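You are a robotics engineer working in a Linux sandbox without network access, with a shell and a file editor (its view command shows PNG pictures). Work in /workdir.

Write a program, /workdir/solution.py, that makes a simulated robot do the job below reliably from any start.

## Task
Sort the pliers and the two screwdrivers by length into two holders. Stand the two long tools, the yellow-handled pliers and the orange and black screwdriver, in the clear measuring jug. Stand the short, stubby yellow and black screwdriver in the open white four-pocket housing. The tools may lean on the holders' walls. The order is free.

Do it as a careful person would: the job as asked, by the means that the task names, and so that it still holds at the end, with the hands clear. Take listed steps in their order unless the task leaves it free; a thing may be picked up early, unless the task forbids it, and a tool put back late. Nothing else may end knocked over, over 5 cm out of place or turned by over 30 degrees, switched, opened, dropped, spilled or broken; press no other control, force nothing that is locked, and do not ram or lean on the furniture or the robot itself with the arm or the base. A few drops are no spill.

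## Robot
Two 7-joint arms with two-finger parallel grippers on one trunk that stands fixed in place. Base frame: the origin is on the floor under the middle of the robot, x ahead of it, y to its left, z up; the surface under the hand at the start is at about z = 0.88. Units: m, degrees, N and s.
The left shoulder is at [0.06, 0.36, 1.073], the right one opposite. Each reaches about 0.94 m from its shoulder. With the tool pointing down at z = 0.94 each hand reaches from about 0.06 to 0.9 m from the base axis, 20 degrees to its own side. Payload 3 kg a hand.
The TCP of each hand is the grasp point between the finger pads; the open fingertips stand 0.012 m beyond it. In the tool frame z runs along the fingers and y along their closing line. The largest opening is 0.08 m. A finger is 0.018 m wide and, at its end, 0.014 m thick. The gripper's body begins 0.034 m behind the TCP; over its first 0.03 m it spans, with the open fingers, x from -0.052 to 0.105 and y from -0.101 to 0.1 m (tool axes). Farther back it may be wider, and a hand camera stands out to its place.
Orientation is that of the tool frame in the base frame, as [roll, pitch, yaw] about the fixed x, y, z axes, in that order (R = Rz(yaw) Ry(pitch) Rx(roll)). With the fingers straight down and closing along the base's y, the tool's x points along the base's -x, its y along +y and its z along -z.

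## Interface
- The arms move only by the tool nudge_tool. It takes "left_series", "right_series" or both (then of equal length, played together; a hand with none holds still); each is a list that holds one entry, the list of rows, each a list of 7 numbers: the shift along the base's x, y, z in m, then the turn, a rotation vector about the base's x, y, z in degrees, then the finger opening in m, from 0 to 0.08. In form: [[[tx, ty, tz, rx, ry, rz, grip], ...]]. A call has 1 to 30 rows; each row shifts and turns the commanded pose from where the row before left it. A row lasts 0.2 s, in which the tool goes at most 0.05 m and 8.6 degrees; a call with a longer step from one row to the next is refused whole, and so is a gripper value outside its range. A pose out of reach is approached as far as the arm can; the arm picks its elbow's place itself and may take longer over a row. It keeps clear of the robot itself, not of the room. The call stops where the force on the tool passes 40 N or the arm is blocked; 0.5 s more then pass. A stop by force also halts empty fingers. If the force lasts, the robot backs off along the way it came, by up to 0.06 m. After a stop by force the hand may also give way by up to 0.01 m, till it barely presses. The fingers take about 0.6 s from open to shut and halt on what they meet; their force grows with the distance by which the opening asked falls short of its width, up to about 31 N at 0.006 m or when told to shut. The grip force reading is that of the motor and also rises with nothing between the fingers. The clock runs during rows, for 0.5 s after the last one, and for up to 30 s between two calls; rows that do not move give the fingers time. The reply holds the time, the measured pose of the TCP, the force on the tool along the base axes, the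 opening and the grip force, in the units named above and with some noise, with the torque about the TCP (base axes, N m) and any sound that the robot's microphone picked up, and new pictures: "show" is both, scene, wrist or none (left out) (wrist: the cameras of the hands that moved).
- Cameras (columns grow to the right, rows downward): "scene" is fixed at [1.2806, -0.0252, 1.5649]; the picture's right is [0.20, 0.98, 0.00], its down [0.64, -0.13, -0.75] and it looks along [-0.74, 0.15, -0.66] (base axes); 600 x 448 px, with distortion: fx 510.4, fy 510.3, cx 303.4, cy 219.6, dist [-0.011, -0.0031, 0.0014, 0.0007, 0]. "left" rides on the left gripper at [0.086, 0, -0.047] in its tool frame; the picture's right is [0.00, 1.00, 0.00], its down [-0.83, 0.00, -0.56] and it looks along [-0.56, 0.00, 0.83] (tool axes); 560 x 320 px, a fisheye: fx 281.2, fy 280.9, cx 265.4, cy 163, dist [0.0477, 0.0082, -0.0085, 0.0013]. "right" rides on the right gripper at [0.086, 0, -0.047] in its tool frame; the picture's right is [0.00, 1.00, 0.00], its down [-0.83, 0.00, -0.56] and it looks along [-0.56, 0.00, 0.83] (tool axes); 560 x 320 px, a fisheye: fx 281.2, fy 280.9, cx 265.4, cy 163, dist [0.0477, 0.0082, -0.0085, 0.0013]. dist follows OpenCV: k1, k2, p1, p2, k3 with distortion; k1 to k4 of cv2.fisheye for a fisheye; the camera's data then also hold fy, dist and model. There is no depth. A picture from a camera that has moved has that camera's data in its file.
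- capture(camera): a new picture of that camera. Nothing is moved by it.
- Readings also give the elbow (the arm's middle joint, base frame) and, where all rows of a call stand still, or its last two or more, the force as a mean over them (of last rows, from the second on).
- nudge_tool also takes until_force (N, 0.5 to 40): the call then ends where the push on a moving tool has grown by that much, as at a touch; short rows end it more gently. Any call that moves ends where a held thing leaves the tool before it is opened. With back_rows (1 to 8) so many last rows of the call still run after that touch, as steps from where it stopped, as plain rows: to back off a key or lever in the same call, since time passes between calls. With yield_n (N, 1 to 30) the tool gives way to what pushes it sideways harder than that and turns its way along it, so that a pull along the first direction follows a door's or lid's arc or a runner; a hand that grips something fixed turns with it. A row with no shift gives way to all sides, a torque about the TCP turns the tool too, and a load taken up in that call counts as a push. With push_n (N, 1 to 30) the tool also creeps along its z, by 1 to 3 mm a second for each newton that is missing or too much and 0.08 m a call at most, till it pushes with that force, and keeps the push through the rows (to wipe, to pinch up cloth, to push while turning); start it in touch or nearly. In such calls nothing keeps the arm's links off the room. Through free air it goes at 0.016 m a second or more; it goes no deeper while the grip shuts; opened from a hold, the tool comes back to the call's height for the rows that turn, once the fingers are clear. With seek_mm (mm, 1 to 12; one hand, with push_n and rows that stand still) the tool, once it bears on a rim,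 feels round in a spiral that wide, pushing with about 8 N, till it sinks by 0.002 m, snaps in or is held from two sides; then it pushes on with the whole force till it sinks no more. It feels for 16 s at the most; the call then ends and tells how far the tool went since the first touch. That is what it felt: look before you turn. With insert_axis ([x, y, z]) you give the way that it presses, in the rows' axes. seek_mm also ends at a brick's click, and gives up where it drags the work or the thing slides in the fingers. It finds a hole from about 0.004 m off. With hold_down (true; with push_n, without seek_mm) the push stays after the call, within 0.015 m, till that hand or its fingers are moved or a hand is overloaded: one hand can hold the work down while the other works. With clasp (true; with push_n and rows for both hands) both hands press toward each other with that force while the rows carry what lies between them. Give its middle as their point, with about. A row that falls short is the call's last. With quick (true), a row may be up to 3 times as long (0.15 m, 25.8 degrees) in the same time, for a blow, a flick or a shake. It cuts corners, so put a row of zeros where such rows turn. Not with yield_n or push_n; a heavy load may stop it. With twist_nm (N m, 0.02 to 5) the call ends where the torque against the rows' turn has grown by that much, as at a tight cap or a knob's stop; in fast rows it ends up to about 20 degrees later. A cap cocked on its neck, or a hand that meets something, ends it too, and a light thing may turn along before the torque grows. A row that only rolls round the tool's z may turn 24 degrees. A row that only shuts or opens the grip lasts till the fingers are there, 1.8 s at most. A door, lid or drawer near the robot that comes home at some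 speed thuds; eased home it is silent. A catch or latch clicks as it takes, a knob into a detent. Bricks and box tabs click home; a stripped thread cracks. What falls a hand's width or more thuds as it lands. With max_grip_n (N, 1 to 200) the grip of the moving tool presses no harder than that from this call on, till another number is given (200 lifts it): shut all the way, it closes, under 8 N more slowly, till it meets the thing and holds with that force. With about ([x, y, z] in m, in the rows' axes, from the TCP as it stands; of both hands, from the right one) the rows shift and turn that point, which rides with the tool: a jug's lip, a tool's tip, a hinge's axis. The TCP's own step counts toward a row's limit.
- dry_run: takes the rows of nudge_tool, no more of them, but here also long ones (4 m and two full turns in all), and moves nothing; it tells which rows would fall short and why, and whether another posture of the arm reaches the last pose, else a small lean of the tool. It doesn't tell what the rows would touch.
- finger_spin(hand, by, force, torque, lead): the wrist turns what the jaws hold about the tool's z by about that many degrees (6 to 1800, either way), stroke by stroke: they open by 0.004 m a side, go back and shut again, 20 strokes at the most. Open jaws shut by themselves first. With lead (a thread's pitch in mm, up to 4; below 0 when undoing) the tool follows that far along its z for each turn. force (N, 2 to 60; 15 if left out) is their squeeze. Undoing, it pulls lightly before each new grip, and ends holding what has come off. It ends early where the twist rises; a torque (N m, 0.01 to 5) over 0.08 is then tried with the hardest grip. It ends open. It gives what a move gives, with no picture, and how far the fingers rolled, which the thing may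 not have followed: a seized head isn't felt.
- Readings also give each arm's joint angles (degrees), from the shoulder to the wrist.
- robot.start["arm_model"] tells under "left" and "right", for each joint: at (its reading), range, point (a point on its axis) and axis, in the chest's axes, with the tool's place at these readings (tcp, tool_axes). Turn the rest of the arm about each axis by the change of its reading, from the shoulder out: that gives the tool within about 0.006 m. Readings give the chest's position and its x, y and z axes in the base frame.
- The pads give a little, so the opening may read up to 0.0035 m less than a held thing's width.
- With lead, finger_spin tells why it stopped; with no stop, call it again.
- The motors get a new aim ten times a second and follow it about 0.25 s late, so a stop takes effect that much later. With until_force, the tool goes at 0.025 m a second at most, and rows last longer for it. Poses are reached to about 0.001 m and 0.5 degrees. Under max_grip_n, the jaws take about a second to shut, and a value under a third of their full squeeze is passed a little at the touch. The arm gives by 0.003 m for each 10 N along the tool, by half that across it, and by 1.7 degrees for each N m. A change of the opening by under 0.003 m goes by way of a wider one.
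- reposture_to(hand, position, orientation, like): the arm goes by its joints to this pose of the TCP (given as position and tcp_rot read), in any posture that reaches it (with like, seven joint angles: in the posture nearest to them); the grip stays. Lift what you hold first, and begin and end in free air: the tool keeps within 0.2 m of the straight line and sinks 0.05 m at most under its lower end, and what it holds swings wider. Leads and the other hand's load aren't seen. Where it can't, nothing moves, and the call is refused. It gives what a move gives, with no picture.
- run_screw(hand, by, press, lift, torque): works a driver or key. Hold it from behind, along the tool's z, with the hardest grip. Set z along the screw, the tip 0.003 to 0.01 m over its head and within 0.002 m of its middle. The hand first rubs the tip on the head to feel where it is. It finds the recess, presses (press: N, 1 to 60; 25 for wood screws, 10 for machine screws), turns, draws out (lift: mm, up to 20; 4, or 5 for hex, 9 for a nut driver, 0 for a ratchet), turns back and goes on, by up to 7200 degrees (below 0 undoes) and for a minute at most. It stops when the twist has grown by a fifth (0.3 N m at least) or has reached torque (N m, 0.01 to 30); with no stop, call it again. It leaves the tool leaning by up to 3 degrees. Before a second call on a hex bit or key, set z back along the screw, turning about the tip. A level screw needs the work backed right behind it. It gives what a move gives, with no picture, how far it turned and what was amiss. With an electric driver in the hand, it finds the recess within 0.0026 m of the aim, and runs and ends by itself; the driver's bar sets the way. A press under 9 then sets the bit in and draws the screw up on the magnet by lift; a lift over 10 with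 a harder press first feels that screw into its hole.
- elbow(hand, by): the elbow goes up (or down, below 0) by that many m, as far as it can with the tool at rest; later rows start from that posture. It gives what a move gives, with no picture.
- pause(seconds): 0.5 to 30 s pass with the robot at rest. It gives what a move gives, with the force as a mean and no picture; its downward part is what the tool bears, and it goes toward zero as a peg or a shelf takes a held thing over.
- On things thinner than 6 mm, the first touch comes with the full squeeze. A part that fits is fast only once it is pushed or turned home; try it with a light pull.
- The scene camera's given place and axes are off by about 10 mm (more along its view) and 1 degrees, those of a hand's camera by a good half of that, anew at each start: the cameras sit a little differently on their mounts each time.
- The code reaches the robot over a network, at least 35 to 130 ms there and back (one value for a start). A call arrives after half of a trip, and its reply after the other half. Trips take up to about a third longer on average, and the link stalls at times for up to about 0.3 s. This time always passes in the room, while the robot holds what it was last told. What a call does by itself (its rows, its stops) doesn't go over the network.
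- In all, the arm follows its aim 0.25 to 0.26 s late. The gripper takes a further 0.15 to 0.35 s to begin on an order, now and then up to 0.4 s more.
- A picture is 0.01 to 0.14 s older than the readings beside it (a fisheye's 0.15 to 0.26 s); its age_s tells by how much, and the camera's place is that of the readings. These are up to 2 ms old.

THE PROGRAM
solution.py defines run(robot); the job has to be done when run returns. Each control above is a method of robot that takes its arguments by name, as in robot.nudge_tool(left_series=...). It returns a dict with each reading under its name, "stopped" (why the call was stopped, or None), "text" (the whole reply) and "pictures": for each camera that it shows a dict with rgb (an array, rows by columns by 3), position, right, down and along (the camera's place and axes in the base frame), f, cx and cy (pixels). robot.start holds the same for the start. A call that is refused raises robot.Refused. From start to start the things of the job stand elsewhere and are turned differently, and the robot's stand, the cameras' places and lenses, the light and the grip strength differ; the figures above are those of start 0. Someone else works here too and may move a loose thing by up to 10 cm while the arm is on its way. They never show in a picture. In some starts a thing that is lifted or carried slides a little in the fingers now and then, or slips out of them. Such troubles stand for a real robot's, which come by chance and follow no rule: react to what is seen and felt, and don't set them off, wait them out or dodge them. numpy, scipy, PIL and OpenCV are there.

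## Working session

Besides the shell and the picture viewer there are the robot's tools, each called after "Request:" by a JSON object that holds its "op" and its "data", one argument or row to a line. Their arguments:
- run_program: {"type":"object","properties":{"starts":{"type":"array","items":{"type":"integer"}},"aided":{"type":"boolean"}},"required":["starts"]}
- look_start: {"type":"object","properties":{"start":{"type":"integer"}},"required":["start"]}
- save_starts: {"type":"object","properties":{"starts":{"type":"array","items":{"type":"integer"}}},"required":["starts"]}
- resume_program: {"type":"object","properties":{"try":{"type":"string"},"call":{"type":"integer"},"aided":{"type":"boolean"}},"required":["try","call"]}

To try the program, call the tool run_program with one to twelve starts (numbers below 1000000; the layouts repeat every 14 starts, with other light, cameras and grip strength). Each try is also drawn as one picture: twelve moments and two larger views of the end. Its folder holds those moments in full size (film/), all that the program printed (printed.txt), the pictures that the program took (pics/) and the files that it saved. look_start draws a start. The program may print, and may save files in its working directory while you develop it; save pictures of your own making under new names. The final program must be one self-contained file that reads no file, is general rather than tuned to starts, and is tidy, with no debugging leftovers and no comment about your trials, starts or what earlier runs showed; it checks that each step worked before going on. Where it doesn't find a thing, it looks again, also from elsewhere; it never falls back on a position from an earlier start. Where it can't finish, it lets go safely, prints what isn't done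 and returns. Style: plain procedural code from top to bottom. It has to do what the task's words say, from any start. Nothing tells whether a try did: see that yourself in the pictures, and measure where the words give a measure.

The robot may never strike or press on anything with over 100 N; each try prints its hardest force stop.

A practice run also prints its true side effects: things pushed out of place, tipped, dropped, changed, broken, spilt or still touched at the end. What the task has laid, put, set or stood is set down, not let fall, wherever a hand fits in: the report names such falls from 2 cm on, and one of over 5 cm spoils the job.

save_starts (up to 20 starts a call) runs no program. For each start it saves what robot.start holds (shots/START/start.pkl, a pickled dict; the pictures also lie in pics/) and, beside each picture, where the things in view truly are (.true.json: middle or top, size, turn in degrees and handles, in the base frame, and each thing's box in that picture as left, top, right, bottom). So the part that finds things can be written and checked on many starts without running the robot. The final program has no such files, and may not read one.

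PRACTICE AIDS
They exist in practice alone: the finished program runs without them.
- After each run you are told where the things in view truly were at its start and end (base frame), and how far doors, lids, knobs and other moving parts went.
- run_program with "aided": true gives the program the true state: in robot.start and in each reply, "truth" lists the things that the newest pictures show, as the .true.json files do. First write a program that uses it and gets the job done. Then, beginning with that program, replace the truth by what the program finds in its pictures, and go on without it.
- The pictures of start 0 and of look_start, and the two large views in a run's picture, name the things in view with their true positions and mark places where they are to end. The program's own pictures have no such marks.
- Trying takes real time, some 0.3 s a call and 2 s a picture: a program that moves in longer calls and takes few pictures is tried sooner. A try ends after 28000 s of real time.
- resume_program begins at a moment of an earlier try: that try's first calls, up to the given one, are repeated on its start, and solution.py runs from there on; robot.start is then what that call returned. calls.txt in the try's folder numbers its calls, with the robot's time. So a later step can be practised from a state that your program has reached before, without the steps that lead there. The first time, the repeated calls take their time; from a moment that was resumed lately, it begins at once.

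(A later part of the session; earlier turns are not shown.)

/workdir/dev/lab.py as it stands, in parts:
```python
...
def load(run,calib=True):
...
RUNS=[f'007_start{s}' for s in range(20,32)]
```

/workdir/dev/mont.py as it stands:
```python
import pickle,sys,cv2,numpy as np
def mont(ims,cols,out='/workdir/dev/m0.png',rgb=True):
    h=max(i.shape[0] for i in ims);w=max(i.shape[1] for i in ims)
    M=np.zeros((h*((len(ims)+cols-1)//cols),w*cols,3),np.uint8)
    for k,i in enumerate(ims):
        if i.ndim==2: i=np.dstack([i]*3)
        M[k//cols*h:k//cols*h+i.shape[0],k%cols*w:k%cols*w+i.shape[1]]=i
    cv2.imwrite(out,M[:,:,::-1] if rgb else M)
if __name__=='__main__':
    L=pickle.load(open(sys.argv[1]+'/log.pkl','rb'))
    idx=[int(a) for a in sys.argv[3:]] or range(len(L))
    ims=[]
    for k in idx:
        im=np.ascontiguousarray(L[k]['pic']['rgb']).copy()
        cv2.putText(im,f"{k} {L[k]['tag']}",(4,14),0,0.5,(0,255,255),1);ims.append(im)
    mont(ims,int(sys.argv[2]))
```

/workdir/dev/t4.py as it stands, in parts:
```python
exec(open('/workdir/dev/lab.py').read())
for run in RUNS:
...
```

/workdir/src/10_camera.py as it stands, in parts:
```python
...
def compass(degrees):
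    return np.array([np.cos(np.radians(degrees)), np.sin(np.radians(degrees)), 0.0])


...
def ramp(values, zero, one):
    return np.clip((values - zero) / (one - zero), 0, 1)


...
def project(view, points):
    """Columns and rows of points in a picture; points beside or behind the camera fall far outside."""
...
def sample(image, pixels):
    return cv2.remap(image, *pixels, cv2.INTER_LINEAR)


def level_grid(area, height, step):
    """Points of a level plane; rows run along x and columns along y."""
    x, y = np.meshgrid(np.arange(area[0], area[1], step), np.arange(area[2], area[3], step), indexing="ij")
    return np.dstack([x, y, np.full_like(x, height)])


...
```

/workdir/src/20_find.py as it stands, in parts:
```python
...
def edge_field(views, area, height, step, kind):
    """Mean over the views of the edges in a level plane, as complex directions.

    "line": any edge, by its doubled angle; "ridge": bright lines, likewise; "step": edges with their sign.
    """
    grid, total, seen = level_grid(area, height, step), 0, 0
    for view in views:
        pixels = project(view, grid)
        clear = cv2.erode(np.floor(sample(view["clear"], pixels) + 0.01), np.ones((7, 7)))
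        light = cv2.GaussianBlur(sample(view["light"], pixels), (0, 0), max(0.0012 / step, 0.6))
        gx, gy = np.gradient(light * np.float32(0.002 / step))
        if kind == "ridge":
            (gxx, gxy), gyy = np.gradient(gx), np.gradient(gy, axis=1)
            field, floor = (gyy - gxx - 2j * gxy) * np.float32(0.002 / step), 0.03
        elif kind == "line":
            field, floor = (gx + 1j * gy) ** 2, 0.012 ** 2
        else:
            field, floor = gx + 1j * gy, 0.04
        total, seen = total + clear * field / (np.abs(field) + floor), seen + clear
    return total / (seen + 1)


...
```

```bash
cd /workdir; python3 - <<'E'
import pickle,json,glob
s=pickle.load(open('shots/0/start.pkl','rb'))
print(s.keys())
print(json.dumps(s['arm_model'])[:3000])
print({k:(v if k!='rgb' else None) for k,v in s['pictures']['left'].items()})
print(open(glob.glob('shots/0/pics/*scene*.true.json')[0]).read()[:3500] if glob.glob('shots/0/pics/*scene*.true.json') else glob.glob('shots/0/*'))
E
```

```text
dict_keys(['stopped', 'text', 'time_s', 'left_position', 'left_tcp_rot', 'left_ft_force', 'left_moment', 'left_grip_width', 'left_finger_force', 'left_joint angles', 'left_elbow', 'right_position', 'right_tcp_rot', 'right_ft_force', 'right_moment', 'right_grip_width', 'right_finger_force', 'right_joint angles', 'right_elbow', 'chest position', 'chest axes', 'pictures', 'arm_model'])
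{"left": {"at": [4.2, -21.02, 6.19, 122.6, 2.26, 78.32, 9.53], "range": [[-164.0, 164.0], [-99.0, 99.0], [-164.0, 164.0], [6.0, 174.0], [-164.0, 164.0], [-33.0, 179.0], [-209.0, 119.0]], "point": [[0.06, 0.36, 0.0], [0.06, 0.36, 0.0], [-0.0531, 0.3683, 0.295], [0.0227, 0.3538, 0.3244], [0.4094, 0.2857, 0.3274], [0.4094, 0.2857, 0.3274], [0.4962, 0.2711, 0.2204]], "axis": [[0.0, 0.0, -1.0], [0.0733, 0.9973, 0.0], [0.3578, -0.0263, -0.9334], [0.1732, 0.9841, 0.0386], [-0.9658, 0.162, 0.2025], [0.1654, 0.9862, 0.0], [0.0, 0.0, 1.0]], "slides": [false, false, false, false, false, false, false], "tcp": [0.4962, 0.2711, 0.1204], "tool_axes": [[-1.0, -0.0001, 0.0], [-0.0001, 1.0, 0.0], [0.0, 0.0, -1.0]]}, "right": {"at": [16.32, 8.45, 5.05, 100.57, -0.78, 71.01, 21.57], "range": [[-164.0, 164.0], [-99.0, 99.0], [-164.0, 164.0], [6.0, 174.0], [-164.0, 164.0], [-33.0, 179.0], [-209.0, 119.0]], "point": [[0.06, -0.36, 0.0], [0.06, -0.36, 0.0], [0.1046, -0.3469, 0.3126], [0.1805, -0.3171, 0.3005], [0.5436, -0.1748, 0.2535], [0.5436, -0.1748, 0.2535], [0.6254, -0.1425, 0.1465]], "axis": [[0.0, 0.0, 1.0], [-0.281, 0.9597, 0.0], [0.141, 0.0413, 0.9891], [-0.3635, 0.9315, 0.0129], [0.8793, 0.3477, -0.3254], [-0.3677, 0.93, 0.0], [0.0, 0.0, -1.0]], "slides": [false, false, false, false, false, false, false], "tcp": [0.6254, -0.1424, 0.0465], "tool_axes": [[-1.0, 0.0, 0.0], [0.0, 1.0, 0.0], [0.0, 0.0, -1.0]]}}
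{'position': array([0.41  , 0.2714, 1.2402]), 'right': array([4.e-04, 1.e+00, 2.e-04]), 'down': array([ 8.267e-01, -4.000e-04,  5.625e-01]), 'along': array([ 5.625e-01, -1.000e-04, -8.267e-01]), 'f': 281.2, 'cx': 265.4, 'cy': 163.0, 'fy': 280.9, 'dist': array([ 0.0477,  0.0082, -0.0085,  0.0013]), 'model': 'fisheye', 'age_s': 0.188, 'rgb': None}
{"time_s": 0.0, "things": [{"name": "pliers", "centre": [0.649, -0.206, 0.888], "size": [0.173, 0.04, 0.016], "yaw": -163.0, "tilt": 1, "foot_top_z": [0.878, 0.897], "handles": [[0.69, -0.202, 0.887]], "box": [100, 262, 145, 328]}, {"name": "jug", "top": [0.705, 0.215, 0.884], "size": [0.072, 0.072], "yaw": -63.0}, {"name": "cross screwdriver", "centre": [0.639, 0.454, 0.895], "size": [0.204, 0.034, 0.031], "yaw": 136.0, "tilt": 0, "foot_top_z": [0.88, 0.911], "handles": [[0.679, 0.415, 0.895]], "box": [443, 213, 484, 272]}, {"name": "stubby screwdriver", "centre": [0.529, 0.132, 0.896], "size": [0.095, 0.036, 0.033], "yaw": -35.0, "tilt": 0, "foot_top_z": [0.88, 0.913], "handles": [[0.508, 0.147, 0.896]], "box": [285, 203, 312, 239]}, {"name": "housing", "top": [0.789, 0.041, 0.884], "size": [0.194, 0.068], "yaw": 178.0}, {"name": "knurled terminal nut", "centre": [0.865, -0.14, 0.946], "size": [0.023, 0.023, 0.014], "yaw": -94.0, "tilt": 0, "foot_top_z": [0.939, 0.953], "box": [142, 365, 161, 385]}, {"name": "knurled terminal nut", "centre": [0.855, -0.28, 0.946], "size": [0.023, 0.023, 0.014], "yaw": -94.0, "tilt": 0, "foot_top_z": [0.939, 0.953], "box": [35, 376, 57, 397]}, {"name": "battery module", "centre": [0.86, -0.21, 0.913], "size": [0.2, 0.074, 0.066], "yaw": -94.0, "tilt": 0, "foot_top_z": [0.88, 0.946], "box": [18, 354, 181, 439]}, {"name": "measuring jug", "centre": [0.712, 0.202, 0.952], "size": [0.173, 0.12, 0.145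], "yaw": -63.0, "tilt": 0, "foot_top_z": [0.88, 1.025], "handles": [[0.748, 0.13, 0.96]], "box": [317, 201, 406, 305]}, {"name": "module housing", "centre": [0.789, 0.041, 0.905], "size": [0.2, 0.074, 0.05], "yaw": 178.0, "tilt": 0, "foot_top_z": [0.88, 0.93], "box": [244, 271, 308, 396]}, {"name": "sponge", "centre": [0.8, -0.425, 0.896], "corners": [[0.751, -0.447, 0.883], [0.839, -0.462, 0.883], [0.849, -0.403, 0.897], [0.761, -0.388, 0.909]], "top_z": 0.912}, {"name": "knurled terminal nut", "centre": [0.804, 0.35, 0.946], "size": [0.023, 0.023, 0.014], "yaw": -87.0, "tilt": 0, "foot_top_z": [0.939, 0.953], "box": [453, 281, 470, 297]}, {"name": "battery module", "centre": [0.8, 0.42, 0.913], "size": [0.2, 0.074, 0.066], "yaw": -87.0, "tilt": 0, "foot_top_z": [0.88, 0.946], "box": [429, 259, 562, 335]}, {"name": "knurled terminal nut", "centre": [0.796, 0.49, 0.946], "size": [0.023, 0.023, 0.014], "yaw": -87.0, "tilt": 0, "foot_top_z": [0.939, 0.953], "box": [528, 266, 544, 281]}]}
```

```bash
cd /workdir; cat > dev/t5.py <<'E'
exec(open('/workdir/dev/lab.py').read())
def sweep(views,step=0.003):
    heights=np.arange(TABLE-0.006,TABLE+0.23,0.006)
    vol=np.array([np.abs(edge_field(views,BENCH,h,step,'step')) for h in heights])
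    return heights,vol
ims=[]
for run in [RUNS[i] for i in map(int,sys.argv[1:])]:
    V,T=load(run);V=[v for v in V if v['tag']=='survey'];t0=time.time()
    H,vol=sweep(V);print(time.time()-t0,vol.shape)
    np.save(f'/tmp/vol_{run}.npy',vol.astype(np.float32))
    best=vol.max(0);h=H[vol.argmax(0)]
    col=cv2.applyColorMap(np.clip((h-0.87)/0.22*255,0,255).astype(np.uint8),cv2.COLORMAP_JET)[:,:,::-1]
    im=(col*ramp(best,0.3,0.55)[...,None]).astype(np.uint8)
    ims.append(cv2.resize(im,None,fx=1.6,fy=1.6,interpolation=cv2.INTER_NEAREST))
mont(ims,2)
E
python3 dev/t5.py 0 5 7 11
```

```text
1.3875939846038818 (40, 247, 427)
1.3165943622589111 (40, 247, 427)
1.2993991374969482 (40, 247, 427)
1.2976930141448975 (40, 247, 427)
```

View /workdir/dev/m0.png

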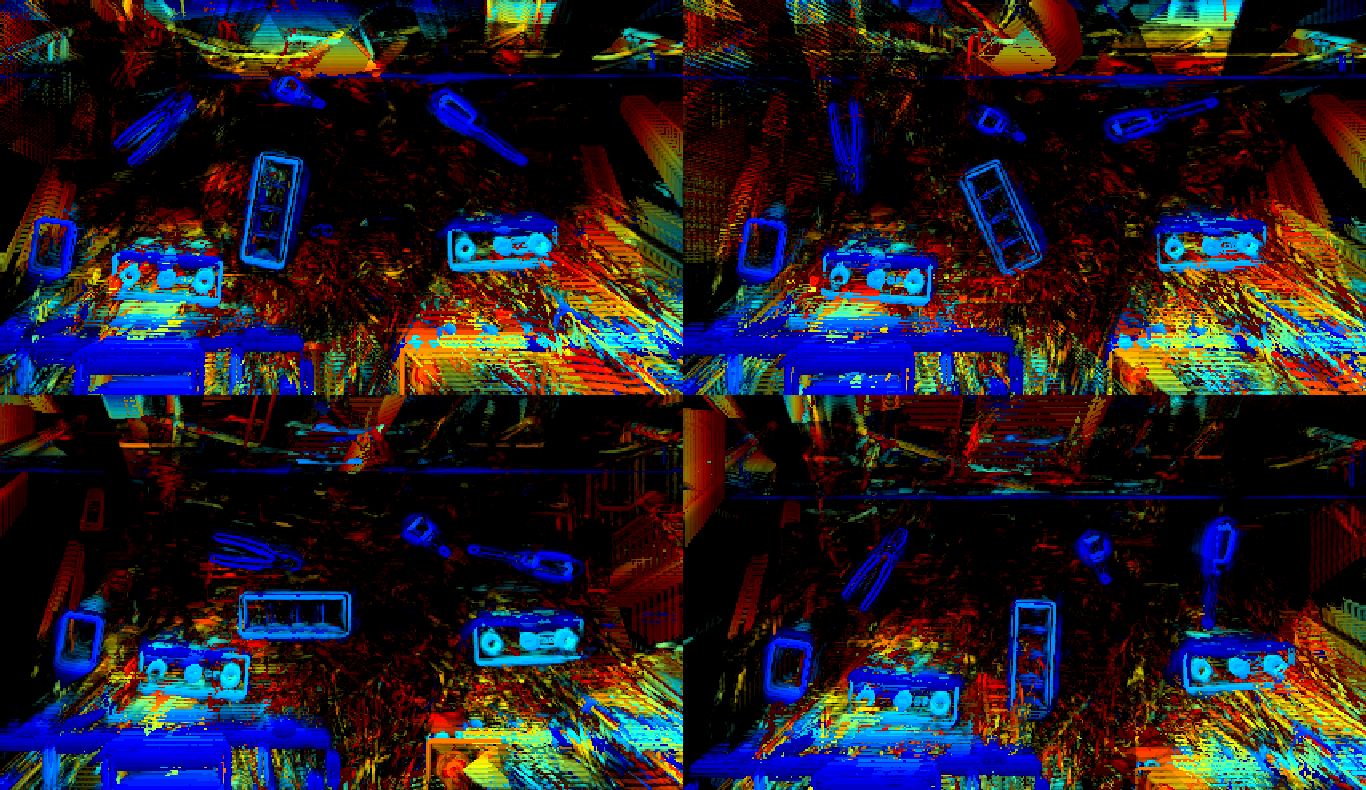

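```bash
cd /workdir; cat > dev/t5.py <<'E'
exec(open('/workdir/dev/lab.py').read())
def edge_field2(views, area, height, step):
    grid, total, seen = level_grid(area, height, step), 0, 0
    for view in views:
        pixels = project(view, grid)
        clear = cv2.erode(np.floor(sample(view["clear"], pixels) + 0.01), np.ones((3, 3)))
        light = cv2.GaussianBlur(sample(view["light"], pixels), (0, 0), max(0.0012 / step, 0.6))
        gx, gy = np.gradient(light * np.float32(0.002 / step))
        field, floor = gx + 1j * gy, FL
        total, seen = total + clear * field / (np.abs(field) + floor), seen + clear
    return total / (seen + PR)
FL,PR=0.02,3
def sweep(views,step=0.003):
    heights=np.arange(TABLE-0.006,TABLE+0.23,0.005)
    vol=np.array([cv2.GaussianBlur(np.abs(edge_field2(views,BENCH,h,step)),(0,0),0.8) for h in heights])
    cells=np.argwhere((vol>0.3)&(vol==ndimage.maximum_filter1d(vol,7,axis=0)))
    s=vol[tuple(cells.T)]
    P=np.column_stack([BENCH[0]+cells[:,1]*step,BENCH[2]+cells[:,2]*step,heights[cells[:,0]]])
    wins=0;seen=0
    for view in views:
        u,v=np.rint(project(view,P)).astype(int);Hh,W=view['clear'].shape
        u,v=np.clip(u,0,W-1),np.clip(v,0,Hh-1)
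        best=np.zeros((Hh,W),np.float32);np.maximum.at(best,(v,u),s);best=cv2.dilate(best,np.ones((3,3)))
        wins=wins+view['clear'][v,u]*(s>best[v,u]-0.04);seen=seen+view['clear'][v,u]
    return P,s,wins,seen,cells
ims=[]
for run in [RUNS[i] for i in map(int,sys.argv[1:])]:
    V,T=load(run);V=[v for v in V if v['tag']=='survey'];t0=time.time()
    P,s,wins,seen,cells=sweep(V);print(time.time()-t0,len(P))
    ok=(wins>=3)&(wins>0.5*seen)&(s>0.38)
    h=np.zeros((247,427));np.maximum.at(h,(cells[ok,1],cells[ok,2]),P[ok,2])
    col=cv2.applyColorMap(np.clip((h-0.87)/0.22*255,0,255).astype(np.uint8),cv2.COLORMAP_JET)[:,:,::-1]
    im=(col*(h>0)[...,None]).astype(np.uint8)
    ims.append(cv2.resize(im,None,fx=1.6,fy=1.6,interpolation=cv2.INTER_NEAREST))
mont(ims,2)
E
python3 dev/t5.py 0 5 7 11
```

```text
1.6684620380401611 75669
1.6615145206451416 69294
1.6889030933380127 64015
1.6680612564086914 63203
```

View /workdir/dev/m0.png

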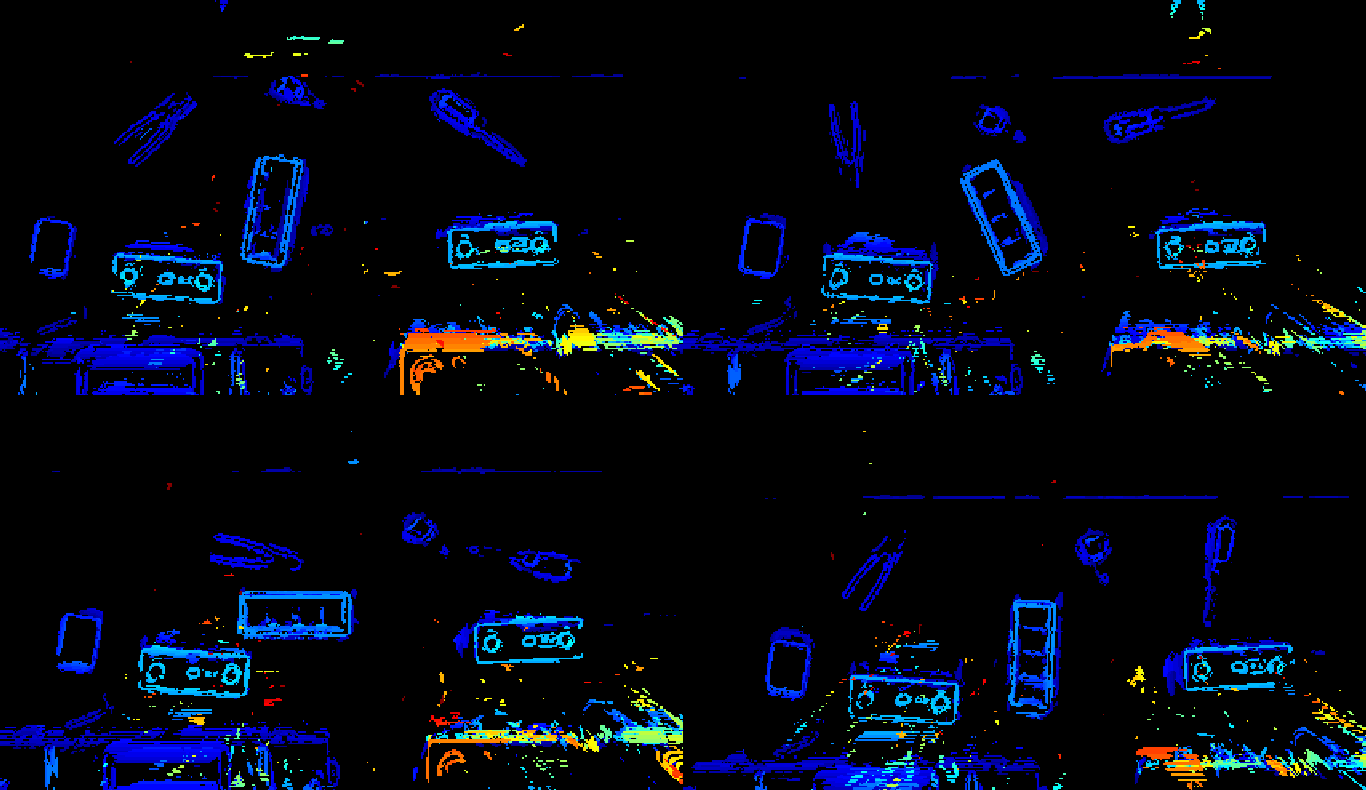

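```bash
cd /workdir; python3 - <<'E'
s=open('src/20_find.py').read()
s=s.replace('''        clear = cv2.erode(np.floor(sample(view["clear"], pixels) + 0.01), np.ones((7, 7)))
''','''        clear = cv2.erode(np.floor(sample(view["clear"], pixels) + 0.01), np.ones((3, 3) if kind == "step" else (7, 7)))
''').replace("field, floor = gx + 1j * gy, 0.04","field, floor = gx + 1j * gy, 0.02").replace("return total / (seen + 1)\n",'return total / (seen + (3 if kind == "step" else 1))\n')
s+='''

def find_clutter(views):
    """Points on the upper edges of whatever stands on the bench: where the edges of many pictures coincide."""
    step, heights = 0.003, np.arange(TABLE - 0.006, TABLE + 0.23, 0.005)
    agreement = np.array([cv2.GaussianBlur(np.abs(edge_field(views, BENCH, height, step, "step")), (0, 0), 0.8)
                          for height in heights])
    cells = np.argwhere((agreement > 0.38) & (agreement == ndimage.maximum_filter1d(agreement, 7, axis=0)))
    values = agreement[tuple(cells.T)]
    points = np.column_stack([BENCH[0] + cells[:, 1] * step, BENCH[2] + cells[:, 2] * step, heights[cells[:, 0]]])
    wins = seen = 0
    for view in views:
        best = np.zeros_like(view["clear"])
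        pixels = tuple(np.clip(np.rint(part).astype(int), 0, size - 1) for part, size in zip(project(view, points)[::-1], best.shape))
        np.maximum.at(best, pixels, values)
        wins = wins + view["clear"][pixels] * (values > cv2.dilate(best, np.ones((3, 3)))[pixels] - 0.04)
        seen = seen + view["clear"][pixels]
    sure = (wins >= 3) & (wins > seen / 2) & (points[:, 2] > TABLE + 0.02)
    solid = np.zeros(agreement.shape, bool)
    solid[tuple(cells[sure].T)] = True
    labels = ndimage.label(ndimage.maximum_filter(solid, (1, 2, 2)), np.ones((3, 3, 3)))[0][tuple(cells[sure].T)]
    return points[sure][np.bincount(labels)[labels] >= 120]
'''
open('src/20_find.py','w').write(s)
E
cat > dev/t5.py <<'E'
exec(open('/workdir/dev/lab.py').read())
ims=[]
for run in RUNS:
    V,T=load(run);V=[v for v in V if v['tag']=='survey'];t0=time.time()
    P=find_clutter(V);np.save(f'/workdir/dev/clutter_{run}.npy',P)
    c=np.rint((P[:,:2]-[BENCH[0],BENCH[2]])/0.003).astype(int)
    h=np.zeros((247,427));np.maximum.at(h,tuple(c.T),P[:,2])
    col=cv2.applyColorMap(np.clip((h-0.87)/0.22*255,0,255).astype(np.uint8),cv2.COLORMAP_JET)[:,:,::-1]
    im=np.ascontiguousarray((col*(h>0)[...,None]).astype(np.uint8))
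    px=lambda p:(int((p[1]-BENCH[2])/.003),int((p[0]-BENCH[0])/.003))
    cv2.circle(im,px(T['jug']['top']),20,(255,255,255),1);cv2.line(im,px(T['jug']['top']),px(T['jug']['top']+0.1*compass(T['jug']['yaw'])),(255,255,255),1)
    for n in('pliers','cross screwdriver','stubby screwdriver'):
        t=T[n];d=compass(t['yaw'])*t['size'][0]/2;cv2.arrowedLine(im,px(t['centre']-d),px(t['centre']+d),(255,0,255),1)
    cv2.putText(im,f"{run[-2:]} L{int(run[-2:])%14}",(4,14),0,0.5,(0,255,255),1);im[0]=90;im[:,0]=90
    ims.append(im)
mont(ims,3)
E
python3 dev/t5.py
```

```text
(no output)
```

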